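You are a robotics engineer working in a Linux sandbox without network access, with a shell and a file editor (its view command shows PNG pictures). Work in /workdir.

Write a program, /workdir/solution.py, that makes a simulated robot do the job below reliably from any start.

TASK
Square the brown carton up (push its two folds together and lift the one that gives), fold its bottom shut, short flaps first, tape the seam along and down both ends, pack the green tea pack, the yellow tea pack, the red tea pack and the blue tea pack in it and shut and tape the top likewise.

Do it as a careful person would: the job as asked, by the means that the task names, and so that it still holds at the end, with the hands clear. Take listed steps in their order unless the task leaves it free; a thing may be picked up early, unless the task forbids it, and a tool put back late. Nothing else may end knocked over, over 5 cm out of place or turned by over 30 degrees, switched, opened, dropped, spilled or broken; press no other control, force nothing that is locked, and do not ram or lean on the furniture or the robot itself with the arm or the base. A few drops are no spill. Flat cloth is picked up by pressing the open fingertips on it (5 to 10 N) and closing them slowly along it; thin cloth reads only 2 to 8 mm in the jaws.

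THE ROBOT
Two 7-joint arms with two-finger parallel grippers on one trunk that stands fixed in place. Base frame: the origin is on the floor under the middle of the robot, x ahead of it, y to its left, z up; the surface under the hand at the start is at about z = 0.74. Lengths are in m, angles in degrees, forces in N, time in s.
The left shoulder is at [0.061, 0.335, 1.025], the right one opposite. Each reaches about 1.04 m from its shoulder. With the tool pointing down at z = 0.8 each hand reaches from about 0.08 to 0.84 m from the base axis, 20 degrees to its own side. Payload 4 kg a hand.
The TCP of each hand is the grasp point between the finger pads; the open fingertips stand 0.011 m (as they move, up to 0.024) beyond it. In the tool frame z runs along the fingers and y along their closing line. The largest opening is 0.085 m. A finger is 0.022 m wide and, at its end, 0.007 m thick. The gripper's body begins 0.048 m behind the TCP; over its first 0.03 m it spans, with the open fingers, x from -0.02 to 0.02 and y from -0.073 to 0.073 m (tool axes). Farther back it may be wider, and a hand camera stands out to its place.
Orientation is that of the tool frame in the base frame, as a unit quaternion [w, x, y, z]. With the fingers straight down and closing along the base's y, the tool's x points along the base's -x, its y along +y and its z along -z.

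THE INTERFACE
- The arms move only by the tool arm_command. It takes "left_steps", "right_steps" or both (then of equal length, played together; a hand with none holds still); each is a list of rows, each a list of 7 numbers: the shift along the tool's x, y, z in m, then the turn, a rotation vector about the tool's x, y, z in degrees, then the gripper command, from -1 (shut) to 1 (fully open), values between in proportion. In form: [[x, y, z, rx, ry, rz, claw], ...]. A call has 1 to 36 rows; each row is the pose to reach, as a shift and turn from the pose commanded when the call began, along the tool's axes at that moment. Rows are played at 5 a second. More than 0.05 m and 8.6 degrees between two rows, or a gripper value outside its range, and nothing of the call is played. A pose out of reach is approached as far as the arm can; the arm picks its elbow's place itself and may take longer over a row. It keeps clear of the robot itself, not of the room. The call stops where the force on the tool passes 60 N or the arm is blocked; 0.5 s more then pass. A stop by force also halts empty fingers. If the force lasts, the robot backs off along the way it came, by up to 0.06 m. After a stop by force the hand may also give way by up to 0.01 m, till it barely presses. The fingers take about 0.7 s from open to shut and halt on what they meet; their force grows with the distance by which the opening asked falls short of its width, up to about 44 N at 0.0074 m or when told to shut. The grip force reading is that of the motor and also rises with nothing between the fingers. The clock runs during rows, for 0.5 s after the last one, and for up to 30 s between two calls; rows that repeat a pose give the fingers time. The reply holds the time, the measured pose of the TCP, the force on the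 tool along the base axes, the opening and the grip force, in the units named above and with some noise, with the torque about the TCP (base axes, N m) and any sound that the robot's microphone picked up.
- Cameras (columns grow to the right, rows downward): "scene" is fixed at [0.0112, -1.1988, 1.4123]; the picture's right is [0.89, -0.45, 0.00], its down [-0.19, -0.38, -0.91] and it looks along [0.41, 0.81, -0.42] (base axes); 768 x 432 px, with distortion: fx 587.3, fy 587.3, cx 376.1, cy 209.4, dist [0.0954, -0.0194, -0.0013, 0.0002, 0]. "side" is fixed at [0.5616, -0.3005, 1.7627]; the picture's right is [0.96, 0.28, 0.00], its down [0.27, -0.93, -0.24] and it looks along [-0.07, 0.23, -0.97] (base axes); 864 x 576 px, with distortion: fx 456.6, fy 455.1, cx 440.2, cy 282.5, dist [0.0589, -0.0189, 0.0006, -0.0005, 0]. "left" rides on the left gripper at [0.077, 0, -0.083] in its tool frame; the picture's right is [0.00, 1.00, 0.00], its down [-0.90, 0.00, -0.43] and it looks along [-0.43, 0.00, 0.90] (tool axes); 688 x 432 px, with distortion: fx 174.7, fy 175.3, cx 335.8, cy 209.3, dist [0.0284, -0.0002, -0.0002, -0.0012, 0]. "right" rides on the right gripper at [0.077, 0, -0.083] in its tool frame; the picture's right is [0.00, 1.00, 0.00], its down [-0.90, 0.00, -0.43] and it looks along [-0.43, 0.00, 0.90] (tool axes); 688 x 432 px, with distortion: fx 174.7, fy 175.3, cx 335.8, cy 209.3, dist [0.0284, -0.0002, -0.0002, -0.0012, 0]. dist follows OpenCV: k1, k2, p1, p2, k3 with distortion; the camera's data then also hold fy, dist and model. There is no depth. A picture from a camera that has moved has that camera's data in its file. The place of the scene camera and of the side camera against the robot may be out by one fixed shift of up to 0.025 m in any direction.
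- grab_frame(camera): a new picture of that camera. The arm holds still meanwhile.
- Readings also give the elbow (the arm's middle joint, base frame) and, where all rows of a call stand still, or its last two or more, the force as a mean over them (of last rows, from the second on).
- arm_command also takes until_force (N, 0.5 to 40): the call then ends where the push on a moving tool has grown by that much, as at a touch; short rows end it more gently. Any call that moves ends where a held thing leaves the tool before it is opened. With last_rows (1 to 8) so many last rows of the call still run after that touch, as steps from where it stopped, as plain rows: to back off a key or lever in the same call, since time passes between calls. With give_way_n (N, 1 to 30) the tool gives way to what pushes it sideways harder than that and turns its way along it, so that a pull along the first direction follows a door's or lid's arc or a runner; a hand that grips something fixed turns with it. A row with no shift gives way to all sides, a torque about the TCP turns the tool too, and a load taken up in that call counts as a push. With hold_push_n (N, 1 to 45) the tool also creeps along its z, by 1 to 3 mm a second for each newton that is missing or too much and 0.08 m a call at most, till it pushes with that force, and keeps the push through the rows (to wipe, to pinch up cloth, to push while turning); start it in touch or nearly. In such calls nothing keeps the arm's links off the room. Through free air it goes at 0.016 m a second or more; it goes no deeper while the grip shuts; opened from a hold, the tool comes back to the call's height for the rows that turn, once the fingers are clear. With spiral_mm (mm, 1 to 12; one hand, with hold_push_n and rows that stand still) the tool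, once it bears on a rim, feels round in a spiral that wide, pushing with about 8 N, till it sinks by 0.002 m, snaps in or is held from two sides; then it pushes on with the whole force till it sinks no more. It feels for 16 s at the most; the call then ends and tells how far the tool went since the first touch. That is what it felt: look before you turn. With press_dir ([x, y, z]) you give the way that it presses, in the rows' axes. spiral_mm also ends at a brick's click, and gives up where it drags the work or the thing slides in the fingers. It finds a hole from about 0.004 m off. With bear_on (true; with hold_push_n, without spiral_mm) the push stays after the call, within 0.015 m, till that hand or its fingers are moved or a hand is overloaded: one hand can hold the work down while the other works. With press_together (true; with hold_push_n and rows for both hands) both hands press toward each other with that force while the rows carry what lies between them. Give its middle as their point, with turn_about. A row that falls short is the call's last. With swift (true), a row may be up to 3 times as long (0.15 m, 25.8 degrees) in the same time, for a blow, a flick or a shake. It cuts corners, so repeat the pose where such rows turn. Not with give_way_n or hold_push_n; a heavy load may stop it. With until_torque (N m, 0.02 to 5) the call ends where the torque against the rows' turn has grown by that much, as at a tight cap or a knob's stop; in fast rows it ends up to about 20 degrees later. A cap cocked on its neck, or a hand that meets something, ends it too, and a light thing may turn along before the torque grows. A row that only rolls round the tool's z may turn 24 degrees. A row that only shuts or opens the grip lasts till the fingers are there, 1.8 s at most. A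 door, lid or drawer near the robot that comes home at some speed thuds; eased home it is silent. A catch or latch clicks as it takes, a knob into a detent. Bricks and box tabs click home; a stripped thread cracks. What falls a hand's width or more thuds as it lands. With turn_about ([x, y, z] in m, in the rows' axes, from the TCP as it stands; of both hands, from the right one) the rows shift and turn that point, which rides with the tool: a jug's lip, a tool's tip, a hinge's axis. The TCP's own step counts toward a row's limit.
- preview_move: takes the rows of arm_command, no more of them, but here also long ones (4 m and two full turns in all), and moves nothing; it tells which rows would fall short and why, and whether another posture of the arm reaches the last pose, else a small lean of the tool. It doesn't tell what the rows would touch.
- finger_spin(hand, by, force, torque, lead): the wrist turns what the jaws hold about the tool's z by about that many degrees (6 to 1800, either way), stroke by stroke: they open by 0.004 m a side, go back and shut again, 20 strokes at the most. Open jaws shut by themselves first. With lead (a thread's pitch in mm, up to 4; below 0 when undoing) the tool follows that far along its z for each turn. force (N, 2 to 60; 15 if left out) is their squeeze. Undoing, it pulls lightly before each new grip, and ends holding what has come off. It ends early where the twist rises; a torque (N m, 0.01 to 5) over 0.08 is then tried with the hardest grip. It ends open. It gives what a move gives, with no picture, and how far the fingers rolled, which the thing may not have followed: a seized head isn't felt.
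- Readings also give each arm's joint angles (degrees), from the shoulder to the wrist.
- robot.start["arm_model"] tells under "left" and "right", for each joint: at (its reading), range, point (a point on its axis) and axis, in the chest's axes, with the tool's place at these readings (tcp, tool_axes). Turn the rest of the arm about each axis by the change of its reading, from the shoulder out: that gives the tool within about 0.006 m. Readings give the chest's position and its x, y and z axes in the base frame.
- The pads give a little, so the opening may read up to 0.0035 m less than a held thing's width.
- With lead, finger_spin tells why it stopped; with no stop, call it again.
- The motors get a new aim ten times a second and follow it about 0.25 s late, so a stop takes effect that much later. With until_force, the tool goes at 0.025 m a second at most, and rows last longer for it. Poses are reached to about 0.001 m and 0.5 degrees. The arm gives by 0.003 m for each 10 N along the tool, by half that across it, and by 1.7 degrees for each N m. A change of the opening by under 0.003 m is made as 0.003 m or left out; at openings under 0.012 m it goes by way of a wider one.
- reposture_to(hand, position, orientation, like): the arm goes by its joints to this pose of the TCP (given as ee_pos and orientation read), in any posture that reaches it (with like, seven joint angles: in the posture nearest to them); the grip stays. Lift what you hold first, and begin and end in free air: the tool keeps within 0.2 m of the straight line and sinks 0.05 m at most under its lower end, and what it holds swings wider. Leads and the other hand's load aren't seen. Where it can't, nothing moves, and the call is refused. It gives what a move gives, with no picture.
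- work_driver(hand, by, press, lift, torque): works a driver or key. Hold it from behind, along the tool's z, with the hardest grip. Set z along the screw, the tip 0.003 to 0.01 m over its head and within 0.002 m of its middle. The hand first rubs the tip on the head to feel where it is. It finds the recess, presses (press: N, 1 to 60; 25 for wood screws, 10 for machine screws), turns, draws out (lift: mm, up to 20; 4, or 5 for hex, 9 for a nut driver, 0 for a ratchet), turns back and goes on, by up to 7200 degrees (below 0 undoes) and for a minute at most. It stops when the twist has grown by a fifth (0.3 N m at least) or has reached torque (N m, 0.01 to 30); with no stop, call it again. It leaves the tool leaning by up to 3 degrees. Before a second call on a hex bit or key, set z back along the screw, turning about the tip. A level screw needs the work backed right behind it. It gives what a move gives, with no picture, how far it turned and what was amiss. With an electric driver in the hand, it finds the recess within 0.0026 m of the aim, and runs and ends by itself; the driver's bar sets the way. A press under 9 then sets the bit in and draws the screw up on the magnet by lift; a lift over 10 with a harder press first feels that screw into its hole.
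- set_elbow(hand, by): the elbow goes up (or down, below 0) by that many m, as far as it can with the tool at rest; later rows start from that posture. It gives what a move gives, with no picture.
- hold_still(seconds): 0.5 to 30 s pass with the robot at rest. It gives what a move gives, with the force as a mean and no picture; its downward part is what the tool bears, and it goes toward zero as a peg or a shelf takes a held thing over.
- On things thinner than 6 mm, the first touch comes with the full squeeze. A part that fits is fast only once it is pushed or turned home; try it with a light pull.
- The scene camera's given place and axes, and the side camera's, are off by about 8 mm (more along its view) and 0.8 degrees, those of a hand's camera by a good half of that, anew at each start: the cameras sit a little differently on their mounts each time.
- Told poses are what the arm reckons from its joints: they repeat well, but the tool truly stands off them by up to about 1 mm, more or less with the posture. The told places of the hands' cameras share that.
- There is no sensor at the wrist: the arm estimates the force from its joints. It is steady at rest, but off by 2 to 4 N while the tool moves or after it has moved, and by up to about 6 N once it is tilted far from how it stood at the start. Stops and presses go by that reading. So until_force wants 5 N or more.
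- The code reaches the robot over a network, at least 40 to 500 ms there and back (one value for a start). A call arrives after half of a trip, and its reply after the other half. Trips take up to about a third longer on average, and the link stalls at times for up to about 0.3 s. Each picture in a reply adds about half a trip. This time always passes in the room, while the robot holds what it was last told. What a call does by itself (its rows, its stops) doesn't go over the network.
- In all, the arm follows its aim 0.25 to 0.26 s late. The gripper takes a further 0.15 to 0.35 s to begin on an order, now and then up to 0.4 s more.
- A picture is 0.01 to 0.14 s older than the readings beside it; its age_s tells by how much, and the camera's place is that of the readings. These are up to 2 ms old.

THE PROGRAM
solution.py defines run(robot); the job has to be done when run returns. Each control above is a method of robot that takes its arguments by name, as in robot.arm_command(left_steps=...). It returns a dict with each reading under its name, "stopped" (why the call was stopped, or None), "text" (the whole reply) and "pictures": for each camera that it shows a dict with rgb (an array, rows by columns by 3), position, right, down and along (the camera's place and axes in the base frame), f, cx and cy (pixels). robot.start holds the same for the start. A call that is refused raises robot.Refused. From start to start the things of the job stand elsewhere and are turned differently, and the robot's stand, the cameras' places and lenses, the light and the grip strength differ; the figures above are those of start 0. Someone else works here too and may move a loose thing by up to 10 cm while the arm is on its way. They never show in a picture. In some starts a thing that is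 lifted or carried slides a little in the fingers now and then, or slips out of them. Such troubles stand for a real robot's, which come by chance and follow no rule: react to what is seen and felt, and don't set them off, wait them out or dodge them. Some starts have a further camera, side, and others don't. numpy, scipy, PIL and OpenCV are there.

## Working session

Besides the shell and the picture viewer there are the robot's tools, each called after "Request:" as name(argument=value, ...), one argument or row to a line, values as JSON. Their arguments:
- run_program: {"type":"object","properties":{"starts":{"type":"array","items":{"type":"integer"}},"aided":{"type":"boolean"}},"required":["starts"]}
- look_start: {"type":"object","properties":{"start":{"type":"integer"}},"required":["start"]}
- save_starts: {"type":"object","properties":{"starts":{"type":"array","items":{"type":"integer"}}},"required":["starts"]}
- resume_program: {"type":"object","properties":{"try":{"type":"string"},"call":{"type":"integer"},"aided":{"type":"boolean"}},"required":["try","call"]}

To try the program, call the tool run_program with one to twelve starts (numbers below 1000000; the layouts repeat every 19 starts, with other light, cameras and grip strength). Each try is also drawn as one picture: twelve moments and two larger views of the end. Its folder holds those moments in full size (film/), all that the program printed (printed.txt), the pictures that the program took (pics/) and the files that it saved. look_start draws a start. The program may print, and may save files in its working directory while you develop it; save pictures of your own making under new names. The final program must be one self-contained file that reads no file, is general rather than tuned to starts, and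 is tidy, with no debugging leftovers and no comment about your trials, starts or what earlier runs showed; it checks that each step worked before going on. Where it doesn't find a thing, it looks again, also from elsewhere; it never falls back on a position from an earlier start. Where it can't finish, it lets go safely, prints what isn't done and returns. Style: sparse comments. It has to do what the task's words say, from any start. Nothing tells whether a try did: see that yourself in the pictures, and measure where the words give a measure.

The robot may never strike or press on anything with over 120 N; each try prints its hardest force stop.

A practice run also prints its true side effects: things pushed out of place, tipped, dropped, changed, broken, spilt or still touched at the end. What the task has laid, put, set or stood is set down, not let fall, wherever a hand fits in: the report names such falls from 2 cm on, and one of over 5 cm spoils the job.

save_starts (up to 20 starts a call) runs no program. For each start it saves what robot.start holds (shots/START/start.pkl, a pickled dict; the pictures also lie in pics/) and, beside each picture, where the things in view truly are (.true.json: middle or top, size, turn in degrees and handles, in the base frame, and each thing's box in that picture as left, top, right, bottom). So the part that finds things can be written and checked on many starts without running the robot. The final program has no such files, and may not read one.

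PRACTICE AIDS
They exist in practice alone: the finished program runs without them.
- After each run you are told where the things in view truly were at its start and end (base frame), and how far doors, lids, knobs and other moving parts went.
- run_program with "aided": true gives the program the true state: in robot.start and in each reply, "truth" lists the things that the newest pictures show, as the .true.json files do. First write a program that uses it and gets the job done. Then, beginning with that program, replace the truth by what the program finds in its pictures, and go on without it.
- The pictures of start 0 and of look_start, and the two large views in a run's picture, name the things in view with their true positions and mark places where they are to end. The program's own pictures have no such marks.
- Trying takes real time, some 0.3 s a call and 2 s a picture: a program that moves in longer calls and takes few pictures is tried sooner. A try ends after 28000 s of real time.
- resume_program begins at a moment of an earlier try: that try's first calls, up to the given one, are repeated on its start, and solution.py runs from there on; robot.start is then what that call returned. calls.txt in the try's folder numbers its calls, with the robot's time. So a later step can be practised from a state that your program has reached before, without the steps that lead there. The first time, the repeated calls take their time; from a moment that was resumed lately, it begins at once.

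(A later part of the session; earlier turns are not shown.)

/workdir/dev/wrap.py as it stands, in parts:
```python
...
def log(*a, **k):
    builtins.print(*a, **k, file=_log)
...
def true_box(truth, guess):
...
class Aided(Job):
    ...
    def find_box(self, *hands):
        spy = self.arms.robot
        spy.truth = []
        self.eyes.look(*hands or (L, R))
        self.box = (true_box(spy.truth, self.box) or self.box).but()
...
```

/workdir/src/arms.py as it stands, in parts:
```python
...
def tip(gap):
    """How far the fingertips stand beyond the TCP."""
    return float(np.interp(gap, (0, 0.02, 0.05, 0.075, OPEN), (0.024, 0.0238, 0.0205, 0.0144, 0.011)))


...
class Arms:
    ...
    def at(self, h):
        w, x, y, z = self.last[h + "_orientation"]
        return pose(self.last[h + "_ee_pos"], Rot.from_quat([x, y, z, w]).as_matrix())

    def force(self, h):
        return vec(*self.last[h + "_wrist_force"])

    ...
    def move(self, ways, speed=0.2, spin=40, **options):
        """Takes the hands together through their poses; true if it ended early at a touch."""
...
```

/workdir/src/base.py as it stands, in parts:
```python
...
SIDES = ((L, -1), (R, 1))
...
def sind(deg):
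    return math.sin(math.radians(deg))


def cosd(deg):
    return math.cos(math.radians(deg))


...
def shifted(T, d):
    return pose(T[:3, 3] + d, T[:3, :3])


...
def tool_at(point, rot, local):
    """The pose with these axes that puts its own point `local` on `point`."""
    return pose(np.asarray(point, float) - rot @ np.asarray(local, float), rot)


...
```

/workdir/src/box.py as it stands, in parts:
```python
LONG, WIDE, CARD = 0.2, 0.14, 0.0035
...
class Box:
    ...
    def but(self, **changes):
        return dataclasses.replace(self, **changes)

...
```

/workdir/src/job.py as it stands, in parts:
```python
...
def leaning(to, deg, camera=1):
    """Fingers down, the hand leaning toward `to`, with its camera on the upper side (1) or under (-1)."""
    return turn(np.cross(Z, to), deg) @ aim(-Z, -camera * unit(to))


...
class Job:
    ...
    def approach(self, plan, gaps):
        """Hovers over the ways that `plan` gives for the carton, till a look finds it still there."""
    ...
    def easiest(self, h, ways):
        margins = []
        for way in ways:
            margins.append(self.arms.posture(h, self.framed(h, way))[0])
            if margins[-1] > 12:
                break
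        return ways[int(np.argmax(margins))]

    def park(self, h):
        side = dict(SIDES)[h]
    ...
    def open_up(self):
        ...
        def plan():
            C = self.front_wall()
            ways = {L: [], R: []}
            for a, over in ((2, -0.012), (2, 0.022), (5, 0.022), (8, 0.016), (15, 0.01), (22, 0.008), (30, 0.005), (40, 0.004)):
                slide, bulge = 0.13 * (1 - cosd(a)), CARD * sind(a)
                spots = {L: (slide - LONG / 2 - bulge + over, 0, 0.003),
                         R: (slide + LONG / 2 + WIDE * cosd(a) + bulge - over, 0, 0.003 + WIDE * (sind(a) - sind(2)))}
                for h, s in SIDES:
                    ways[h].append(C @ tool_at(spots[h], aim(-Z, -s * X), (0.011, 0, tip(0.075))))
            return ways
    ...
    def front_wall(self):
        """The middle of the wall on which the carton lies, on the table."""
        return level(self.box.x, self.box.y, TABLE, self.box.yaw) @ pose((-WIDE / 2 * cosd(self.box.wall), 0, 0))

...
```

```bash
cd /workdir && for r in 006 007 008 009 010; do echo == $r; (cat runs/${r}*/log.txt 2>/dev/null || cat runs/${r}*/printed.txt) | cut -c1-170 | head -14; done; ./lg 26 "== 2" "== 3" | cut -c1-130
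```

```text
== 006
  STATE  0 rw=2 rtf=-0 rbf=-0 lw=2 ltf=0 lbf=0 fbf=0 bw=178 btf=0 bbf=0 @[0.527, -0.161, 0.742] yaw -83.0 tilt 0
0 [('l', 2.0, 0.749), ('r', 2.0, 0.744), ('b', 178.0, 0.749)] [-1.8  6.1  1.7] [ 0.3 -4.4 -0.6] [-0.1153  0.0016  0.0175] [ 0.2464 -0.      0.0168]
1 [('l', 2.0, 0.749), ('r', 2.0, 0.744), ('b', 178.0, 0.749)] [-2.5 11.3  3.1] [ 0.4 -9.7 -0.2] [-0.115   0.0018  0.0175] [ 0.2464 -0.0002  0.0175]
2 [('l', 2.0, 0.749), ('r', 2.0, 0.744), ('b', 178.0, 0.75)] [-4.2 16.3  5. ] [  3.  -16.4   0. ] [-0.1146  0.0021  0.0175] [ 0.2464 -0.0009  0.0181]
3 [('l', 2.0, 0.749), ('r', 2.0, 0.744), ('b', 178.0, 0.75)] [-6.6 22.7  6.8] [  3.8 -21.9   0.2] [-0.1146  0.0031  0.0174] [ 0.2465 -0.001   0.0186]
4 [('l', 2.8, 0.751), ('r', 2.7, 0.744), ('b', 177.3, 0.75)] [-7.5 26.5  7.9] [  3.6 -26.2  -0.1] [-0.114   0.0035  0.0171] [ 0.2467 -0.0007  0.019 ]
5 [('l', 3.0, 0.751), ('r', 3.0, 0.744), ('b', 177.0, 0.751)] [-9.  32.1  9.4] [  5.  -33.1  -0.2] [-0.1138  0.0042  0.0172] [ 0.2466 -0.0008  0.0196]
6 [('l', 3.1, 0.751), ('r', 3.0, 0.744), ('b', 177.0, 0.751)] [-10.2  37.6  11.1] [  5.5 -37.9   0.1] [-0.1136  0.005   0.0171] [ 0.2468 -0.0006  0.0199]
7 [('l', 3.4, 0.752), ('r', 3.4, 0.744), ('b', 176.6, 0.752)] [-11.1  37.8  12.6] [  7.1 -42.    0.4] [-0.1138  0.0072  0.0173] [ 0.2462 -0.0005  0.0209]
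8 [('l', 3.5, 0.753), ('r', 3.5, 0.744), ('b', 176.5, 0.752)] [-10.1  38.5  13. ] [  5.9 -43.6   0.6] [-0.1159  0.0105  0.0177] [0.2439 0.0002 0.0214]
  cut: stopped in row 2 (left hand): the arm was blocked; the commanded pose is now the measured  []
9 [('l', 3.1, 0.752), ('r', 3.1, 0.744), ('b', 176.9, 0.751)] [ 0.4  1.5 -0.8] [ 0.6 -0.1 -0.1] [-0.1187  0.0145  0.0179] [0.2413 0.0006 0.0213]
  STATE  2 rw=3 rtf=-0 rbf=0 lw=3 ltf=0 lbf=-0 fbf=0 bw=177 btf=0 bbf=0 @[0.536, -0.156, 0.742] yaw -85.0 tilt 0
== 007
  STATE  0 rw=2 rtf=-0 rbf=-0 lw=2 ltf=0 lbf=0 ftf=0 fbf=0 bw=178 btf=0 bbf=0
[23.7] pressed rw=3.2 rtf=-0.0 rbf=-0.0 lw=3.2 ltf=0.0 lbf=0.0 ftf=0.0 fbf=0.0 btf=0.0 bbf=0.0 F [-9.0, 29.4, 10.1] [3.4, -27.6, -1.1]
[24.6] 4 rw=5.3 rtf=-0.0 rbf=-0.0 lw=5.3 ltf=0.0 lbf=0.0 ftf=0.0 fbf=0.0 btf=0.0 bbf=0.0 F [-8.6, 29.3, 9.9] [2.9, -25.5, 0.1]
[25.7] 8 rw=9.0 rtf=-0.0 rbf=-0.0 lw=9.0 ltf=0.0 lbf=0.0 ftf=0.0 fbf=0.0 btf=0.0 bbf=0.0 F [-4.8, 19.8, 7.2] [4.6, -18.1, -0.5]
  cut: stopped in row 3 (left hand): the held thing left the tool; the commanded pose is now the  []
[27.6] 15 rw=4.9 rtf=-0.0 rbf=-0.0 lw=4.9 ltf=0.0 lbf=0.0 ftf=0.0 fbf=0.1 btf=0.0 bbf=0.0 F [-0.7, 1.9, 0.7] [-1.4, 0.0, -0.9]
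[29.8] 30 rw=4.9 rtf=-0.0 rbf=-0.0 lw=4.9 ltf=0.0 lbf=0.0 ftf=0.0 fbf=0.1 btf=0.0 bbf=0.0 F [-1.8, 11.4, 2.8] [0.7, -9.6, 2.5]
[31.6] 45 rw=44.1 rtf=-0.0 rbf=-0.0 lw=44.1 ltf=0.0 lbf=0.0 ftf=0.0 fbf=0.1 btf=0.0 bbf=0.0 F [0.2, 4.9, -0.1] [-1.7, -4.5, 2.6]
[33.5] 60 rw=61.9 rtf=-0.0 rbf=-0.0 lw=61.9 ltf=0.0 lbf=0.0 ftf=0.0 fbf=0.1 btf=0.0 bbf=0.0 F [0.1, 4.2, -1.9] [0.4, -3.1, 2.3]
[35.2] back rw=52.8 rtf=-0.0 rbf=-0.0 lw=52.8 ltf=0.0 lbf=0.0 ftf=0.0 fbf=0.1 btf=0.0 bbf=0.0 F [0.0, 3.2, -1.3] [-0.5, 1.4, 3.1]
[36.9] back rw=41.3 rtf=-0.0 rbf=-0.0 lw=41.3 ltf=0.0 lbf=0.0 ftf=0.0 fbf=0.1 btf=0.0 bbf=0.0 F [-0.2, 3.2, -1.5] [-1.4, -0.1, -0.3]
[40.6] wait rw=41.2 rtf=-0.0 rbf=-0.0 lw=41.2 ltf=0.0 lbf=0.0 ftf=0.0 fbf=0.1 btf=0.0 bbf=0.0 F [-0.1, 3.0, -1.4] [-1.3, -0.1, -0.3]
[41.9]  rw=44.5 rtf=-0.0 rbf=-0.0 lw=44.5 ltf=0.0 lbf=0.0 ftf=0.0 fbf=0.1 btf=0.0 bbf=0.0 F [-1.0, -2.9, 8.7] [-1.2, 1.6, -0.4]
[44.1] 70 rw=62.2 rtf=-0.0 rbf=-0.0 lw=62.2 ltf=0.0 lbf=0.0 ftf=0.3 fbf=0.1 btf=0.0 bbf=0.0 F [-0.9, -1.0, 8.8] [0.7, -0.5, 0.8]
== 008
  plan left [ 30.  44. -20.  61.  14.  78.  51.] miss 0.0000
  plan right [ -2.  19.  16. 102.  -6.  60. -79.] miss 0.0000
[9.4]  l [ 0.5144 -0.0434  0.7568] err [ 0.2  0.1 -0.6] 0.2deg F [-0.5, -1.4, -0.3] T [0.26, 0.03, -0.04] gap 0.0752 0.0 q [ 31.  57. -16.  74.  18.  52.  48.]
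[9.4]  r [ 0.4529 -0.4243  0.7569] err [-1.   0.5 -0.5] 0.3deg F [1.0, 0.3, -1.2] T [-0.02, 0.08, 0.0] gap 0.0752 0.0 q [ -6.  40.  11. 115. -15.  27. -70.]
  STATE  1 lw=2 ltf=0 lbf=0 ftf=0 fbf=0 bw=178 btf=0 bbf=0 @[0.495, -0.165, 0.742] yaw -99.0 tilt 0
[11.3] 2 lw=2.2 ltf=0.0 lbf=0.0 ftf=0.0 fbf=0.0 btf=0.0 bbf=0.0 @[0.497, -0.163, 0.742] yaw -99.0 tilt 0 F [1.9, 30.0, 9.3] [-5.7, -33.6, -0.3]
[14.7] 30 lw=30.2 ltf=0.0 lbf=0.0 ftf=0.0 fbf=0.0 btf=0.0 bbf=0.0 @[0.493, -0.177, 0.742] yaw -99.0 tilt 0 F [0.3, 6.0, -1.6] [-0.2, -6.4, -0.2]
  cut: stopped in row 6 (left hand): the held thing left the tool; the commanded pose is now the measured one []
[17.9] 60 lw=64.2 ltf=0.0 lbf=0.0 ftf=0.1 fbf=0.1 btf=0.0 bbf=0.0 @[0.487, -0.215, 0.747] yaw -99.0 tilt 3 F [0.4, 1.2, -0.6] [-2.0, -3.5, 1.8]
[19.8] 90 lw=97.9 ltf=0.0 lbf=0.0 ftf=0.1 fbf=0.1 btf=0.0 bbf=0.0 @[0.478, -0.265, 0.752] yaw -99.0 tilt 5 F [0.9, -1.6, -1.5] [-2.2, -2.2, -0.5]
  STATE  3 rw=98 rtf=-0 rbf=-0 lw=98 ltf=0 lbf=0 ftf=0 bw=82 btf=0 bbf=0 @[0.478, -0.265, 0.752] yaw -99.0 tilt 5
[21.7] 100 rw=106.1 rtf=-0.0 rbf=-0.0 lw=106.1 ltf=0.0 lbf=0.0 ftf=0.1 fbf=0.1 btf=0.0 @[0.479, -0.26, 0.752] yaw -99.0 tilt 6 F [1.1, -2.5, 0.2] [-1.0, -1.8, -0.9]
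  cut: stopped in row 4 (left hand): the arm was blocked (hand on something outside); the commanded pose is now the measured one []
[23.4] 110 rw=115.3 rtf=-0.0 rbf=-0.0 lw=115.3 ltf=0.0 lbf=0.0 ftf=0.1 fbf=0.1 btf=0.0 @[0.48, -0.256, 0.756] yaw -99.0 tilt 8 F [2.1, -3.9, 2.0] [-2.4, -1.6, -1.7]
== 009
  plan left [ 30.  44. -20.  61.  14.  78.  51.] miss 0.0000
  plan right [ -2.  19.  16. 102.  -6.  60. -79.] miss 0.0000
[10.8] 2 lw=2.2 ltf=0.0 lbf=0.0 ftf=0.0 fbf=0.0 btf=0.0 bbf=0.0 @[0.497, -0.163, 0.742] yaw -99.0 tilt 0 F [1.5, 30.4, 7.8] [-4.8, -31.4, -2.0]
  cut: stopped in row 10 (left hand): the held thing left the tool; the commanded pose is now the measured one []
[15.8] 40 lw=40.3 ltf=0.0 lbf=0.0 ftf=0.0 fbf=0.1 btf=0.0 bbf=0.0 @[0.491, -0.194, 0.742] yaw -99.0 tilt 0 F [1.4, 6.2, 0.8] [0.0, -6.1, 0.8]
[17.7] free lw=11.9 ltf=0.0 lbf=-0.0 ftf=0.0 fbf=0.2 btf=0.0 bbf=0.0 @[0.489, -0.2, 0.742] yaw -99.0 tilt 0 F [0.4, -1.3, -1.0] [-1.2, 1.3, -1.5]
  STATE  0 lw=12 ltf=0 lbf=-0 ftf=0 fbf=0 bw=168 btf=0 bbf=0 @[0.489, -0.2, 0.742] yaw -99.0 tilt 0
  plan left [ -7.  63. -53.  90.  -4.  30.  84.] miss 0.0001
  plan right [-33.  26.  -8. 104. -19.  57.  27.] miss 0.0000
[25.6]  l [ 0.5076 -0.0837  0.7618] err [-0.5 -1.3  1. ] 0.1deg F [1.1, -1.9, -0.3] T [0.11, 0.15, -0.36] gap 0.0748 0.1 q [ -7.  73. -51.  90.   0.  23.  87.]
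[25.6]  r [ 0.4555 -0.4126  0.8117] err [-0.2  0.8 -0.5] 0.1deg F [0.0, 1.2, -1.4] T [-0.11, 0.01, 0.08] gap 0.0504 0.1 q [-34.  37. -10. 110. -20.  41.  32.]
[30.4] 95 lw=12.0 ltf=0.0 lbf=-0.0 ftf=0.0 fbf=0.2 btf=0.0 bbf=0.0 @[0.477, -0.281, 0.742] yaw -99.0 tilt 0 F [0.9, -3.4, 0.5] [0.2, -0.9, -2.3]
  STATE  2 lw=12 ltf=0 lbf=-0 ftf=0 fbf=0 bw=168 btf=0 bbf=0 @[0.477, -0.281, 0.742] yaw -99.0 tilt 0
[31.7] 97 lw=12.0 ltf=0.0 lbf=-0.0 ftf=0.0 fbf=0.2 btf=0.0 bbf=0.0 @[0.477, -0.281, 0.742] yaw -99.0 tilt 0 F [0.9, -3.4, 0.4] [0.6, -0.2, -1.5]
== 010
  plan left [ 30.  44. -20.  61.  14.  78.  51.] miss 0.0000
  plan right [ -2.  19.  16. 102.  -6.  60. -79.] miss 0.0000
[10.8] 2 lw=2.1 ltf=0.0 lbf=0.0 ftf=0.0 fbf=0.0 btf=0.0 bbf=0.0 @[0.497, -0.163, 0.742] yaw -99.0 tilt 0 F [1.4, 30.3, 8.0] [-4.7, -31.6, -2.2]
[14.9] 40 lw=40.2 ltf=0.0 lbf=0.0 ftf=0.0 fbf=0.0 btf=0.0 bbf=0.0 @[0.491, -0.194, 0.742] yaw -99.0 tilt 0 F [0.4, 5.6, 0.9] [0.5, -5.1, -0.3]
  cut: stopped in row 5 (left hand): the held thing left the tool; the commanded pose is now the measured one []
[17.4] free lw=11.6 ltf=-0.0 lbf=0.0 ftf=0.0 fbf=-0.0 btf=0.0 bbf=0.0 @[0.489, -0.198, 0.742] yaw -99.0 tilt 0 F [0.1, -0.6, -0.6] [-1.2, 1.6, -1.8]
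  STATE  0 lw=12 ltf=-0 lbf=0 ftf=0 fbf=-0 bw=168 btf=0 bbf=0 @[0.489, -0.198, 0.742] yaw -99.0 tilt 0
  plan left [ -7.  63. -53.  90.  -4.  30.  84.] miss 0.0001
  plan right [-35.  29. -10. 106. -18.  53.  28.] miss 0.0000
[23.9]  l [ 0.5072 -0.0829  0.76  ] err [-0.9 -0.5 -0.8] 0.2deg F [0.3, -2.9, 1.0] T [0.31, 0.07, -0.21] gap 0.0748 0.0 q [ -7.  73. -51.  90.   0.  23.  87.]
[23.9]  r [ 0.4542 -0.4213  0.7836] err [-0.2  0.1 -0.4] 0.1deg F [0.3, 1.1, -1.6] T [-0.12, 0.05, 0.13] gap 0.0504 0.2 q [-35.  41. -11. 110. -20.  38.  34.]
[29.8] 95 lw=99.5 ltf=0.0 lbf=0.0 ftf=0.0 fbf=0.0 btf=0.0 bbf=0.0 @[0.474, -0.298, 0.744] yaw -99.0 tilt 1 F [2.4, -1.7, 0.4] [-1.2, -4.1, -0.9]
  STATE  2 rw=100 rtf=-0 rbf=-0 lw=100 ltf=0 lbf=0 ftf=0 bw=80 btf=0 bbf=0 @[0.474, -0.298, 0.744] yaw -99.0 tilt 1
[32.1] 97 rw=101.4 rtf=-0.0 rbf=-0.0 lw=101.4 ltf=-0.0 lbf=0.0 ftf=0.0 btf=0.0 bbf=0.0 @[0.475, -0.296, 0.742] yaw -99.0 tilt 0 F [3.0, 2.7, 0.1] [-1.5, -8.5, 3.1]
runs/026_start16
== 2 open_up cpu 2
25 [32] approach:4 L:F-1,0,0 g73.9 R:F0,0,1 g73.5 | 0.410 -0.245 y-95.1 w2.0 f[0 0 0 0]
28 [34] approach:4 L:F1,0,-1 g73.9 R:F0,0,0 g73.5 | 0.410 -0.245 y-95.1 w2.0 f[0 0 0 0]
31 [37] open_up:13 L:F0,1,-1 g73.9 R:F0,3,5 g73.9 | 0.410 -0.245 y-95.1 w2.0 f[0 0 0 0]
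32 [40] open_up:14 L:e1,5,0 F1,7,-1 g74.9 R:e-1,-2,0 F-1,-5,0 g73.5 | 0.408 -0.257 y-95.0 w39.9 f[0 0 0 0]
33 [42] open_up:16 R:F0,0,0 g73.5 | 0.406 -0.276 y-94.7 w12.8 f[0 -0 0 0]
34 [43] open_up:17 L:F0,0,-1 g73.9 | 0.406 -0.276 y-94.7 w12.8 f[0 -0 0 0]
35 [45] open_up:18 L:F0,0,1 g73.9 R:F1,0,-1 g73.5 | 0.406 -0.275 y-94.7 w12.8 f[0 -0 0 0]
== 3 square_up cpu 2
```

```bash
cd /workdir && cat > dev/probe.py <<'E'

def probe(job):
    arms = job.arms
    arms.aim = {h: arms.at(h) for h in (L, R)}; job.find_box()
    def go(a, over, lean, z=0):
        C = job.front_wall()
        zz = {h: z + 0.002 + max(0, 0.022 * sind(lean[h] - 3)) for h in (L, R)}
        spots = {L: (-LONG / 2 + over, 0, zz[L]), R: (LONG / 2 + WIDE - over, 0, zz[R] + a)}
        arms.move({h: C @ tool_at(spots[h], leaning(s * X, lean[h]), (0.011, 0, tip(0.075))) for h, s in SIDES}, 0.05)
        return true_box(arms.last["truth"], job.box)
    for l, r, lift in ((0, 0, 0.006), (0, -8, 0.006), (-8, 0, 0.006), (0, 10, 0.006), (10, 0, 0.006), (10, 10, 0.006), (0, 0, 0.0), (0, 0, 0.04), (0, 0, 0.006)):
        lean = {L: l, R: r}
        go(0, -0.012, lean, 0.0); w0 = go(0, 0.01, lean).wall
        for over in np.arange(0.012, 0.0281, 0.002):
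            b = go(lift, over, lean)
            if b.wall > w0 + 0.15 or abs(arms.force(L)[1]) > 37: break
        log("RES", l, r, lift, "over %.3f" % over, w0, b.wall, arms.force(L), arms.force(R))
        go(0, 0.004, lean); job.box = go(0, -0.012, lean).but()
        if job.box.wall > 2.05:
            go(0, -0.012, lean, 0.03)
            T = job.front_wall() @ tool_at((0.04, 0, 0.0119), leaning(-X, 0), (0, 0, tip(0.075)))
            arms.move({L: shifted(T, 0.02 * Z)})
            for d in np.arange(0.003, -0.008, -0.0007):
                arms.move({L: shifted(T, d * Z)}, 0.05)
                if true_box(arms.last["truth"], job.box).wall <= 2.05: break
            arms.move({L: shifted(T, 0.02 * Z)})
            job.box = go(0, -0.012, lean, 0.03).but()
E
./mk aid=1 edge=0.33 run=35 first=2 probe=27
```

```text
resume runs/035_start18 call 24
```

Request:
resume_program(
  try="035_start18",
  call=27,
  aided=true,
)

```text
start 18: the program ran to its end; ended at 142 s after 112 calls; force stops 0; side effects: none; picture: runs/037_start18/film.png
truly, at the start (base frame, m): brown carton middle [0.495, -0.165, 0.742], turned -99.0 degrees; tea pack middle [0.347, 0.006, 0.78], turned -178.0 degrees; brown carton inside top [0.451, -0.158, 0.813], turned -99.0 degrees; tea pack middle [0.53, 0.144, 0.78], turned -96.0 degrees; tea pack middle [0.633, 0.176, 0.78], turned -82.0 degrees; tea pack middle [0.605, 0.039, 0.78], turned 132.0 degrees; brown carton left bottom flap middle [0.418, -0.123, 0.748], turned to 0.0 degrees (shut 90.0, open 0.0); brown carton front bottom flap middle [0.409, -0.152, 0.742], turned to 0.0 degrees (shut 90.0, open 0.0); brown carton left wall middle [0.499, -0.135, 0.748], turned to 2.0 degrees (shut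 90.0, open 0.0); brown carton back bottom flap middle [0.388, -0.29, 0.751], turned to 0.0 degrees (shut 90.0, open 0.0); brown carton back wall middle [0.473, -0.303, 0.751], turned to 178.0 degrees (shut 90.0, open 0.0); brown carton left top flap middle [0.581, -0.148, 0.748], turned to 0.0 degrees (shut 90.0, open 0.0); brown carton front top flap middle [0.58, -0.179, 0.742], turned to 0.0 degrees (shut 90.0, open 0.0); brown carton back top flap middle [0.558, -0.317, 0.751], turned to 0.0 degrees (shut 90.0, open 0.0)
truly, at the end (base frame, m): tea pack middle [0.347, 0.006, 0.78], turned -178.0 degrees; brown carton inside top [0.43, -0.185, 0.813], turned -95.0 degrees; tea pack middle [0.53, 0.144, 0.78], turned -96.0 degrees; tea pack middle [0.633, 0.176, 0.78], turned -82.0 degrees; tea pack middle [0.605, 0.039, 0.78], turned 132.0 degrees; brown carton left wall middle [0.477, -0.158, 0.748], turned to 2.0 degrees (shut 90.0, open 0.0); brown carton back wall middle [0.463, -0.328, 0.751], turned to 178.0 degrees (shut 90.0, open 0.0); brown carton left top flap middle [0.56, -0.165, 0.748], turned to 0.0 degrees (shut 90.0, open 0.0); brown carton left bottom flap middle [0.395, -0.151, 0.748], turned to 0.0 degrees (shut 90.0, open 0.0); brown carton back top flap middle [0.549, -0.335, 0.751], turned to 0.0 degrees (shut 90.0, open 0.0); brown carton front top flap middle [0.561, -0.196, 0.742], turned to 0.0 degrees (shut 90.0, open 0.0); brown carton back bottom flap middle [0.377, -0.321, 0.751], turned to 0.0 degrees (shut 90.0, open 0.0); brown carton front bottom flap middle [0.389, -0.181, 0.742], turned to 0.1 degrees (shut 90.0, open 0.0); red tape gun middle [0.602, -0.511, 0.769], turned 7.0 degrees; carton leaflet middle [0.864, -0.14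, 0.873], turned -85.0 degrees
truly, parts that move: brown carton left bottom flap turns from 90 (shut) to 0 (open) degrees: 0 at the start, 0 to 0 on the way, 0 at the end; brown carton front bottom flap turns from 90 (shut) to 0 (open) degrees: 0 at the start, 0 to 0.1 on the way, 0.1 at the end; brown carton left wall turns from 90 (shut) to 0 (open) degrees: 2 at the start, 2 to 5 on the way, 2 at the end; brown carton back bottom flap turns from 90 (shut) to 0 (open) degrees: 0 at the start, 0 to 0 on the way, 0 at the end; brown carton back wall turns from 90 (shut) to 0 (open) degrees: 178 at the start, 175 to 178 on the way, 178 at the end; brown carton left top flap turns from 90 (shut) to 0 (open) degrees: 0 at the start, 0 to 0 on the way, 0 at the end; brown carton front top flap turns from 90 (shut) to 0 (open) degrees: 0 at the start, 0 to 0 on the way, 0 at the end; brown carton back top flap turns from 90 (shut) to 0 (open) degrees: 0 at the start, 0 to 0 on the way, 0 at the end
```

```bash
cd /workdir && ./lg . | grep -A8 "Trace\|Troub" | tail -4; ./lg . | grep RES
```

```text
RES 0 0 0.006 over 0.028 2.0 4.9 [ 2.3 31.3  9.4] [ -2.5 -37.   -0.8]
RES 0 -8 0.006 over 0.018 2.0 4.8 [-0.4 28.1  8.9] [ -2.6 -29.6  -0.9]
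RES -8 0 0.006 over 0.028 2.0 2.1 [ 2.3 34.8  6.1] [ -1.9 -36.8  -1.3]
RES 0 10 0.006 over 0.028 2.0 2.0 [ 5.  33.4  6.9] [ -2.  -36.7  -1.1]
RES 10 0 0.006 over 0.028 2.0 2.1 [ 3.3 30.8  8.6] [ -3.  -37.   -1.5]
RES 10 10 0.006 over 0.028 2.0 2.0 [ 3.7 30.3  9. ] [ -3.8 -37.8  -1.5]
RES 0 0 0.0 over 0.020 2.0 2.2 [-2.1 30.5  8.3] [ -1.1 -30.4  -2.7]
RES 0 0 0.04 over 0.028 2.0 2.0 [ 1.7 30.3  6.3] [ -3.6 -37.6   2.8]
RES 0 0 0.006 over 0.028 2.0 5.0 [ 4.  32.1  7.3] [ -2.9 -37.4   0.7]
```

```bash
cd /workdir && python3 - <<'E'
s=open('dev/probe.py').read()
s=s.replace("zz = {h: z + 0.002 + max(0, 0.022 * sind(lean[h] - 3)) for h in (L, R)}","zz = {L: z + lean['z'], R: z + 0.002}")
a=s.index("    for l, r, lift in"); b=s.index("        go(0, -0.012, lean, 0.0)")
s=s[:a]+'''    for l, r, lift, zl in ((0, -8, 0.003, .002), (0, -16, 0.003, .002), (7, -8, 0.003, .002), (7, -16, 0.003, .002), (7, -16, 0.02, .002), (7, -16, 0.003, -.004), (12, -16, 0.003, 0.002), (-8, -16, 0.003, .002), (0, -28, 0.003, .002)):
        lean = {L: l, R: r, 'z': zl}
'''+s[b:]
s=s.replace("np.arange(0.012,","np.arange(0.008,").replace("go(0, 0.01, lean)","go(0, 0.006, lean)")
open('dev/probe.py','w').write(s)
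E
./mk aid=1 edge=0.33 run=35 first=2 probe=27
```

```text
resume runs/035_start18 call 24
```

Request:
resume_program(
  try="035_start18",
  call=27,
  aided=true,
)

```text
start 18: the program ran to its end; ended at 135 s after 106 calls; force stops 0; side effects: none; picture: runs/038_start18/film.png
truly, at the start (base frame, m): brown carton middle [0.495, -0.165, 0.742], turned -99.0 degrees; tea pack middle [0.347, 0.006, 0.78], turned -178.0 degrees; brown carton inside top [0.451, -0.158, 0.813], turned -99.0 degrees; tea pack middle [0.53, 0.144, 0.78], turned -96.0 degrees; tea pack middle [0.633, 0.176, 0.78], turned -82.0 degrees; tea pack middle [0.605, 0.039, 0.78], turned 132.0 degrees; brown carton left bottom flap middle [0.418, -0.123, 0.748], turned to 0.0 degrees (shut 90.0, open 0.0); brown carton front bottom flap middle [0.409, -0.152, 0.742], turned to 0.0 degrees (shut 90.0, open 0.0); brown carton left wall middle [0.499, -0.135, 0.748], turned to 2.0 degrees (shut 90.0, open 0.0); brown carton back bottom flap middle [0.388, -0.29, 0.751], turned to 0.0 degrees (shut 90.0, open 0.0); brown carton back wall middle [0.473, -0.303, 0.751], turned to 178.0 degrees (shut 90.0, open 0.0); brown carton left top flap middle [0.581, -0.148, 0.748], turned to 0.0 degrees (shut 90.0, open 0.0); brown carton front top flap middle [0.58, -0.179, 0.742], turned to 0.0 degrees (shut 90.0, open 0.0); brown carton back top flap middle [0.558, -0.317, 0.751], turned to 0.0 degrees (shut 90.0, open 0.0)
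truly, at the end (base frame, m): tea pack middle [0.347, 0.006, 0.78], turned -178.0 degrees; brown carton inside top [0.434, -0.17, 0.813], turned -95.0 degrees; tea pack middle [0.53, 0.144, 0.78], turned -96.0 degrees; tea pack middle [0.633, 0.176, 0.78], turned -82.0 degrees; tea pack middle [0.605, 0.039, 0.78], turned 132.0 degrees; brown carton left wall middle [0.481, -0.144, 0.748], turned to 2.0 degrees (shut 90.0, open 0.0); brown carton back wall middle [0.466, -0.314, 0.751], turned to 178.0 degrees (shut 90.0, open 0.0); brown carton left top flap middle [0.563, -0.152, 0.748], turned to 0.0 degrees (shut 90.0, open 0.0); brown carton left bottom flap middle [0.399, -0.137, 0.748], turned to 0.0 degrees (shut 90.0, open 0.0); brown carton back top flap middle [0.552, -0.321, 0.751], turned to 0.0 degrees (shut 90.0, open 0.0); brown carton back bottom flap middle [0.38, -0.306, 0.751], turned to 0.0 degrees (shut 90.0, open 0.0); brown carton front top flap middle [0.565, -0.182, 0.742], turned to 0.0 degrees (shut 90.0, open 0.0); brown carton front bottom flap middle [0.393, -0.167, 0.742], turned to 0.1 degrees (shut 90.0, open 0.0); red tape gun middle [0.602, -0.511, 0.769], turned 7.0 degrees; carton leaflet middle [0.864, -0.14, 0.873], turned -85.0 degrees
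truly, parts that move: brown carton left bottom flap turns from 90 (shut) to 0 (open) degrees: 0 at the start, 0 to 0 on the way, 0 at the end; brown carton front bottom flap turns from 90 (shut) to 0 (open) degrees: 0 at the start, 0 to 0.1 on the way, 0.1 at the end; brown carton left wall turns from 90 (shut) to 0 (open) degrees: 2 at the start, 2 to 10.6 on the way, 2 at the end; brown carton back bottom flap turns from 90 (shut) to 0 (open) degrees: 0 at the start, 0 to 0 on the way, 0 at the end; brown carton back wall turns from 90 (shut) to 0 (open) degrees: 178 at the start, 169.4 to 178 on the way, 178 at the end; brown carton left top flap turns from 90 (shut) to 0 (open) degrees: 0 at the start, 0 to 0 on the way, 0 at the end; brown carton front top flap turns from 90 (shut) to 0 (open) degrees: 0 at the start, 0 to 0 on the way, 0 at the end; brown carton back top flap turns from 90 (shut) to 0 (open) degrees: 0 at the start, 0 to 0 on the way, 0 at the end
```

```bash
cd /workdir && ./lg . | grep -A8 "Trace\|Troub" | tail -4; ./lg . | grep RES
```

```text
RES 0 -8 0.003 over 0.020 2.0 3.5 [-1.4 30.6  9. ] [ -1.3 -29.5  -0.5]
RES 0 -16 0.003 over 0.020 2.0 3.7 [-1.7 30.   9.3] [ -3.2 -32.4  -2.2]
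RES 7 -8 0.003 over 0.018 2.0 3.3 [-3.1 26.1  8.5] [ -2.2 -27.2  -1.3]
RES 7 -16 0.003 over 0.016 2.0 3.6 [-1.  24.5  8.7] [ -1.5 -24.5  -3. ]
RES 7 -16 0.02 over 0.016 2.0 10.6 [-2.8 23.4  8.2] [ -0.8 -21.9   0. ]
RES 7 -16 0.003 over 0.018 2.0 3.5 [-1.3 28.8 18. ] [ -2.1 -26.5  -1.2]
RES 12 -16 0.003 over 0.028 2.0 2.1 [ 3.2 33.5 10.8] [ -3.7 -40.7  -1.4]
RES -8 -16 0.003 over 0.028 2.0 2.1 [ 2.6 35.4  4.9] [ -2.8 -39.6  -3.4]
RES 0 -28 0.003 over 0.020 2.0 3.1 [-0.2 29.6  9.1] [ -2.4 -31.7  -0.6]
```

```bash
cd /workdir
python3 - <<'E'
s=open('src/job.py').read()
a=s.index("            for a, over in ((2, -0.012)"); b=s.index("            return ways\n        ways = self.approach(plan, {L: 0.075, R: 0.075})\n        arms" if 0 else "            return ways",a)
s=s[:a]+'''            for a, over in ((2, -0.014), (2, 0.02), (5, 0.022), (8, 0.022), (12, 0.018), (18, 0.01), (30, 0.005), (40, 0.004)):
                slide, bulge = 0.13 * (1 - cosd(a)), CARD * sind(a)
                spots = {L: (slide - LONG / 2 - bulge + over, 0, 0.0015),
                         R: (slide + LONG / 2 + WIDE * cosd(a) + 0.002 - over, 0, 0.002 + WIDE * (sind(a) - sind(2)))}
                for (h, s), lean in zip(SIDES, (7, -16)):
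                    ways[h].append(C @ tool_at(spots[h], leaning(s * X, lean), (0.011, 0, tip(0.075))))
'''+s[b:]
open('src/job.py','w').write(s)
E
./mk aid=1 edge=0.33 run=35 first=2
```

```text
resume runs/035_start18 call 24
```

Request:
resume_program(
  try="035_start18",
  call=24,
  aided=true,
)

```text
start 18: the program ran to its end; ended at 543 s after 227 calls; force stops 0; side effects: tea pack yellow was dropped, not set down; tea pack was let fall 5 cm into its place; picture: runs/039_start18/film.png
truly, at the start (base frame, m): brown carton middle [0.495, -0.165, 0.742], turned -99.0 degrees; tea pack middle [0.347, 0.006, 0.78], turned -178.0 degrees; brown carton inside top [0.451, -0.158, 0.813], turned -99.0 degrees; tea pack middle [0.53, 0.144, 0.78], turned -96.0 degrees; tea pack middle [0.633, 0.176, 0.78], turned -82.0 degrees; tea pack middle [0.605, 0.039, 0.78], turned 132.0 degrees; brown carton left bottom flap middle [0.418, -0.123, 0.748], turned to 0.0 degrees (shut 90.0, open 0.0); brown carton front bottom flap middle [0.409, -0.152, 0.742], turned to 0.0 degrees (shut 90.0, open 0.0); brown carton left wall middle [0.499, -0.135, 0.748], turned to 2.0 degrees (shut 90.0, open 0.0); brown carton back bottom flap middle [0.388, -0.29, 0.751], turned to 0.0 degrees (shut 90.0, open 0.0); brown carton back wall middle [0.473, -0.303, 0.751], turned to 178.0 degrees (shut 90.0, open 0.0); brown carton left top flap middle [0.581, -0.148, 0.748], turned to 0.0 degrees (shut 90.0, open 0.0); brown carton front top flap middle [0.58, -0.179, 0.742], turned to 0.0 degrees (shut 90.0, open 0.0); brown carton back top flap middle [0.558, -0.317, 0.751], turned to 0.0 degrees (shut 90.0, open 0.0)
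truly, at the end (base frame, m): brown carton middle [0.523, -0.266, 0.792], turned -97.0 degrees; tea pack middle [0.487, -0.227, 0.787], turned 83.0 degrees; brown carton inside top [0.451, -0.257, 0.748], turned -97.0 degrees; tea pack middle [0.478, -0.31, 0.782], turned 82.0 degrees; tea pack middle [0.427, -0.192, 0.787], turned -97.0 degrees; tea pack middle [0.418, -0.277, 0.786], turned -97.0 degrees; brown carton front top flap middle [0.499, -0.263, 0.87], turned to 42.1 degrees (shut 90.0, open 0.0); brown carton back top flap middle [0.401, -0.251, 0.872], turned to 36.6 degrees (shut 90.0, open 0.0); brown carton left top flap middle [0.459, -0.191, 0.842], turned to 86.0 degrees (shut 90.0, open 0.0); brown carton right top flap middle [0.443, -0.323, 0.842], turned to 85.8 degrees (shut 90.0, open 0.0); brown carton left wall middle [0.463, -0.156, 0.792], turned to 89.8 degrees (shut 90.0, open 0.0); brown carton right wall middle [0.439, -0.358, 0.792], turned to 89.8 degrees (shut 90.0, open 0.0); brown carton back wall middle [0.38, -0.249, 0.792], turned to 90.2 degrees (shut 90.0, open 0.0); brown carton front bottom flap middle [0.487, -0.261, 0.742], turned to 90.0 degrees (shut 90.0, open 0.0); brown carton left bottom flap middle [0.459, -0.191, 0.745], turned to 89.7 degrees (shut 90.0, open 0.0); brown carton right bottom flap middle [0.443, -0.323, 0.745], turned to 89.7 degrees (shut 90.0, open 0.0)
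truly, parts that move: brown carton left bottom flap turns from 90 (shut) to 0 (open) degrees: 0 at the start, 0 to 90 on the way, 89.7 at the end; brown carton front bottom flap turns from 90 (shut) to 0 (open) degrees: 0 at the start, -0.4 to 90.4 on the way, 90 at the end; brown carton left wall turns from 90 (shut) to 0 (open) degrees: 2 at the start, 2 to 135 on the way, 89.8 at the end; brown carton back bottom flap turns from 90 (shut) to 0 (open) degrees: 0 at the start, 0 to 90.4 on the way, 90 at the end; brown carton back wall turns from 90 (shut) to 0 (open) degrees: 178 at the start, 45 to 178 on the way, 90.2 at the end; brown carton left top flap turns from 90 (shut) to 0 (open) degrees: 0 at the start, -2.7 to 89.2 on the way, 86 at the end; brown carton front top flap turns from 90 (shut) to 0 (open) degrees: 0 at the start, -1.4 to 82.7 on the way, 42.1 at the end; brown carton back top flap turns from 90 (shut) to 0 (open) degrees: 0 at the start, -0.5 to 66 on the way, 36.6 at the end
```

```bash
cd /workdir && ./lg . "== 2" | grep -v "approach\|survey\|handle:[257]" | sed 's/ f.90 90 90 90.//' | cut -c1-140 | head -100
```

```text
runs/039_start18
== 2 open_up cpu 1
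28 [35] open_up:13 L:e0,0,2 F0,-1,4 g74.8 R:F0,0,-1 g74.3 | 0.472 -0.253 y-95.1 w2.0 f[0 0 0 0]
29 [38] open_up:14 L:e2,6,1 F0,9,7 g75.2 R:e-1,-2,0 F-1,-5,0 g74.3 | 0.471 -0.265 y-95.1 w39.8 f[0 0 0 0]
30 [40] open_up:16 R:F0,0,0 g74.3 | 0.468 -0.284 y-95.0 w11.4 f[0 0 0 0]
31 [41] open_up:17 L:e-1,-2,2 F1,-3,2 g74.3 | 0.468 -0.284 y-95.1 w11.4 f[0 0 0 0]
32 [42] open_up:18 L:F0,-2,-1 g74.3 R:F0,-1,-4 g74.3 | 0.468 -0.284 y-95.1 w11.4 f[0 0 0 0]
== 3 square_up cpu 1
36 [48] square_up:21 L:F0,0,-1 g74.3 R:F-1,0,-2 g50.4 | 0.468 -0.285 y-95.0 w10.2 f[0 0 0 0]
37 [54] square_up:22 L:F0,-1,0 g74.3 R:F1,-1,0 g50.8 | 0.465 -0.313 y-94.9 w105.0 f[0 0 0 0] off 10mm 5d
38 [55] square_up:23 R:e0,1,5 F-1,1,10 g51.7 | 0.465 -0.313 y-94.7 w105.3 f[0 0 0 0] off 10mm 5d
39 [57] square_up:24 L:F0,-2,1 g74.3 | 0.466 -0.312 y-94.9 w100.3 f[0 0 0 0]
40 [61] square_up:25 R:e1,-1,5 F-2,-1,11 g51.7 | 0.470 -0.272 y-95.0 w135.0 f[0 0 0 0]
41 [70] square_up:26 hold_still L:F0,-3,1 g74.3 R:F-1,-1,10 g52.5 | 0.470 -0.272 y-95.0 w135.0 f[0 0 0 0]
42 [71] square_up:27 R:e9,106,-19 F0,0,-1 g49.6 | 0.468 -0.279 y-94.9 w128.7 f[0 0 0 0] >stopped in row 3 (right hand): the held thing left 
43 [75] square_up:27 L:F0,-3,1 g74.3 R:F1,0,1 g49.6 | 0.464 -0.322 y-94.9 w90.1 f[0 0 0 0]
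44 [76] square_up:30 L:F0,-3,1 g74.3 R:F-1,0,-2 g49.6 | 0.464 -0.322 y-94.9 w90.2 f[0 0 0 0]
== 4 roll cpu 1
49 [85] handle:3 L:e3,6,-1 F2,7,3 g61.5 R:e1,-7,0 F0,-11,-3 g71.2 | 0.465 -0.324 y-95.2 w89.5 f[0 -0 0 0]
50 [92] handle:4 L:e5,7,0 F2,9,4 g61.5 R:e0,-8,0 F-4,-14,-2 g60.1 | 0.453 -0.285 y-98.5 w90.1 f[0 -0 0 0] off 48mm 90d
== 5 fold cpu 2
57 [101] fold:22 L:F1,-3,1 g0.0 R:F1,0,0 g85.3 | 0.450 -0.285 y-97.3 w89.2 f[0 -0 0 0]
58 [107] fold:24 L:F0,-4,3 g0.0 R:e0,1,2 F-1,0,4 g85.7 | 0.450 -0.286 y-97.6 w89.7 f[88 89 0 0]
59 [108] fold:25 L:F0,-4,2 g0.0 | 0.450 -0.286 y-97.5 w89.7 f[89 90 0 0]
60 [111] fold:27 L:F0,-4,2 g34.9 | 0.451 -0.286 y-97.5 w89.7 f[89 90 0 0]
61 [112] fold:28 L:F1,-5,1 g3.6 | 0.450 -0.286 y-97.5 w89.7 f[90 90 -0 0]
62 [116] fold:29 L:F3,-3,5 g3.6 | 0.450 -0.285 y-97.6 w89.5 f[90 90 65 0]
63 [118] fold:31 R:F0,-2,0 g85.3 | 0.449 -0.285 y-97.2 w89.5 f[88 88 66 0]
64 [121] fold:32 R:e-1,1,3 F-2,-1,6 g85.7 | 0.450 -0.286 y-97.4 w89.2 f[89 89 66 84]
65 [123] fold:33 L:F1,-6,4 g3.6 | 0.450 -0.286 y-97.1 w89.1 f[89 89 38 84]
66 [124] fold:34 L:F0,-4,1 g27.9 | 0.450 -0.286 y-97.1 w89.1 f[89 89 37 84]
67 [125] fold:35 L:F0,-4,2 g27.9 | 0.450 -0.286 y-97.1 w89.1 f[89 89 37 84]
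68 [127] fold:36 R:F0,0,0 g85.3 | 0.441 -0.285 y-97.2 w89.4 f[86 87 36 45]
69 [128] fold:38 L:F1,-4,1 g27.9 R:F1,1,-2 g85.3 | 0.441 -0.285 y-97.2 w89.4 f[86 87 36 45]
== 6 to_tape cpu 2
76 [143] handle:3 L:e-8,-1,0 F-9,2,-1 g60.1 R:e5,-2,2 F8,-2,-3 g60.5 | 0.440 -0.286 y-96.9 w89.5 f[86 86 36 43]
77 [147] handle:4 L:e-2,5,1 F-4,10,4 g60.9 R:e4,-9,1 F5,-14,0 g60.9 | 0.463 -0.202 y-162.3 w89.7 f[85 86 35 40]
== 7 tape cpu 3
83 [157] tape:25 L:F1,-1,-1 g74.8 | 0.461 -0.201 y-162.6 w89.7 f[85 86 35 40]
84 [159] tape:26 L:e1,-1,14 F0,-2,17 g77.9 | 0.461 -0.202 y-162.7 w89.9
85 [162] take_gun:5 R:F1,0,-1 g60.5 | 0.461 -0.201 y-162.7 w89.9
86 [166] take_gun:5 reposture_to R:F1,-1,-2 g60.5 | 0.461 -0.201 y-162.7 w89.9
87 [167] take_gun:5 R:F2,0,0 g60.5 | 0.461 -0.201 y-162.7 w89.9
88 [168] take_gun:6 R:F-1,0,-1 g60.5 | 0.461 -0.201 y-162.8 w89.9
90 [170] take_gun:11 R:F1,-1,-1 g60.5 | 0.461 -0.201 y-162.8 w89.9
91 [172] take_gun:12 R:F1,-1,-2 g22.1 | 0.461 -0.201 y-162.8 w89.9
92 [176] take_gun:13 R:F-4,-2,-9 g22.1 | 0.461 -0.201 y-162.6 w89.8
93 [179] tape:28 R:F-2,-1,-8 g22.1 | 0.461 -0.201 y-162.6 w89.8
94 [185] tape:29 R:e0,2,7 F-1,2,7 g22.5 | 0.461 -0.201 y-162.7 w89.8 >heard: rip, rip
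95 [187] tape:30 L:e0,0,-8 F0,-1,-1 g74.8 | 0.461 -0.201 y-162.5 w89.8 >stopped in row 4 (left hand): the held thing left the tool; the comm
96 [188] tape:30 L:F0,0,-1 g74.8 R:e0,0,7 F-1,2,7 g22.5 | 0.461 -0.201 y-162.8 w89.8
97 [192] tape:31 L:F1,-2,0 g74.8 | 0.461 -0.201 y-162.8 w89.8
98 [198] tape:32 R:F0,0,-3 g23.9 | 0.461 -0.202 y-162.7 w89.8 >heard: rip, rip, rip
99 [200] tape:33 L:F-1,-3,0 g74.8 | 0.461 -0.202 y-162.7 w89.8
100 [201] tape:34 L:e0,-2,11 F1,-2,16 g76.4 | 0.461 -0.204 y-162.7 w89.8
101 [205] tape:35 R:e0,0,4 F-3,0,5 g30.4 | 0.461 -0.204 y-162.7 w89.8 >heard: rip, rip
102 [211] tape:36 R:F-3,1,-8 g22.1 | 0.462 -0.203 y-162.5 w89.8 >heard: rip, snap
103 [212] tape:38 L:e0,1,-45 F-1,-4,0 g74.8 | 0.461 -0.202 y-162.8 w89.8 >stopped in row 3 (left hand): the held thing left the tool; the co
104 [213] tape:38 L:F1,-3,0 g74.8 R:F-3,0,-8 g22.1 | 0.461 -0.202 y-162.8 w89.8
105 [218] lay_gun:3 R:F1,0,-5 g22.1 | 0.461 -0.202 y-162.8 w89.8
106 [219] lay_gun:4 R:e0,0,4 F1,-1,-3 g22.1 | 0.461 -0.202 y-162.8 w89.8 >stopped in row 1 (right hand): the force on the tool changed by as
107 [221] lay_gun:5 R:F1,0,-1 g60.1 | 0.461 -0.202 y-162.8 w89.8
108 [222] lay_gun:6 R:F0,0,-3 g60.1 | 0.461 -0.202 y-162.8 w89.8
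109 [224] lay_gun:7 R:F2,0,-2 g60.1 | 0.461 -0.202 y-162.8 w89.8
110 [229] inspect:2 L:F0,-1,-1 g84.8 R:F0,1,0 g85.3 | 0.461 -0.202 y-162.8 w89.8
== 8 to_roll cpu 5
117 [242] handle:3 L:e-1,6,1 F-5,12,3 g60.5 R:e3,-8,0 F4,-14,-3 g60.5 | 0.462 -0.204 y-162.8 w89.8
118 [246] handle:4 L:e-7,0,0 F-8,2,1 g60.5 R:e5,-2,2 F9,-3,0 g60.9 | 0.449 -0.286 y-97.5 w89.8
== 9 roll cpu 6
127 [267] handle:3 L:e4,7,0 F2,9,3 g60.9 R:e0,-8,0 F-1,-13,-2 g61.1 | 0.452 -0.285 y-97.9 w89.8
128 [274] handle:4 L:e3,7,0 F2,8,3 g60.9 R:e0,-7,0 F-3,-13,-3 g61.1 | 0.451 -0.285 y-97.9 w89.8 off 48mm 90d
== 10 roll cpu 7
136 [285] handle:3 L:e3,8,-1 F2,8,2 g60.9 R:e1,-7,0 F0,-12,0 g61.1 | 0.451 -0.285 y-97.4 w90.2 f[0 -0 1 0]
137 [292] handle:4 L:e4,7,1 F2,8,5 g60.9 R:e0,-8,0 F-4,-12,-4 g61.1 | 0.452 -0.285 y-98.2 w90.2 f[0 -0 1 0] off 21mm 90d
== 11 fill cpu 8
141 [298] park:2 L:F1,-4,1 g60.1 | 0.450 -0.284 y-98.0 w90.2 f[0 -0 1 0]
142 [303] park:2 reposture_to L:F1,-1,-2 g60.1 | 0.450 -0.284 y-98.0 w90.2 f[0 -0 1 0]
143 [304] park:2 L:F0,-2,-1 g60.1 | 0.450 -0.284 y-98.0 w90.2 f[0 -0 1 0]
144 [306] pick:7 R:F0,0,-5 g60.1 | 0.450 -0.284 y-98.0 w90.2 f[0 -0 1 0]
145 [316] pick:7 reposture_to R:F0,0,-1 g60.1 | 0.450 -0.284 y-98.1 w90.2 f[0 0 1 0]
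146 [317] pick:7 R:F0,1,0 g85.3 | 0.450 -0.284 y-98.0 w90.2 f[0 -0 1 0]
147 [318] pick:8 R:F1,0,0 g85.3 | 0.450 -0.284 y-98.0 w90.2 f[0 -0 1 0]
149 [320] pick:14 R:F-1,1,-2 g85.3 | 0.450 -0.284 y-98.1 w90.2 f[0 0 1 0]
150 [322] pick:15 R:F-1,1,-1 g68.9 | 0.450 -0.284 y-98.1 w90.2 f[0 0 1 0]
151 [323] pick:16 R:F1,0,-2 g68.9 | 0.450 -0.284 y-98.1 w90.2 f[0 0 1 0]
152 [324] stow:19 R:F1,1,-2 g68.9 | 0.450 -0.284 y-98.1 w90.2 f[0 0 1 0]
153 [327] stow:20 R:F-1,1,-2 g68.9 | 0.450 -0.284 y-98.1 w90.2 f[0 0 1 0]
155 [328] stow:22 R:F-1,1,-2 g68.9 | 0.450 -0.284 y-98.0 w90.2 f[0 -0 1 0]
156 [331] set_down:2 R:F1,0,-3 g68.9 | 0.450 -0.284 y-98.0 w90.2 f[0 -0 1 0]
157 [333] set_down:3 R:e1,0,5 F0,0,-1 g68.9 | 0.450 -0.284 y-98.0 w90.2 f[0 -0 1 0] >stopped in row 6 (right hand): the force on the tool ch
158 [334] set_down:4 R:F2,-1,1 g82.3 | 0.450 -0.284 y-98.0 w90.2 f[-2 -0 1 0]
159 [335] set_down:5 R:F1,0,-1 g82.3 | 0.450 -0.284 y-97.9 w90.2 f[-2 -0 1 0]
160 [337] stow:26 R:F1,1,-2 g0.0 | 0.450 -0.284 y-97.9 w90.2 f[-2 -0 1 0]
161 [339] stow:27 R:F0,2,2 g0.0 | 0.454 -0.258 y-95.7 w90.2 f[0 -0 1 1]
162 [340] stow:28 R:F1,1,0 g0.0 | 0.454 -0.258 y-95.7 w90.2 f[-2 -0 1 1]
163 [341] park:2 L:F-1,-3,0 g60.1 | 0.454 -0.258 y-95.7 w90.2 f[-2 -0 1 1]
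164 [344] pick:7 R:F0,1,0 g0.0 | 0.454 -0.258 y-95.7 w90.2 f[-2 -0 1 1]
165 [354] pick:7 reposture_to R:F2,0,-1 g0.0 | -
166 [355] pick:7 R:F0,0,1 g84.8 | 0.454 -0.258 y-95.8 w90.2 f[-2 -0 1 1]
167 [356] pick:8 R:F1,0,0 g84.8 | 0.454 -0.258 y-95.8 w90.2 f[-2 -0 1 1]
```

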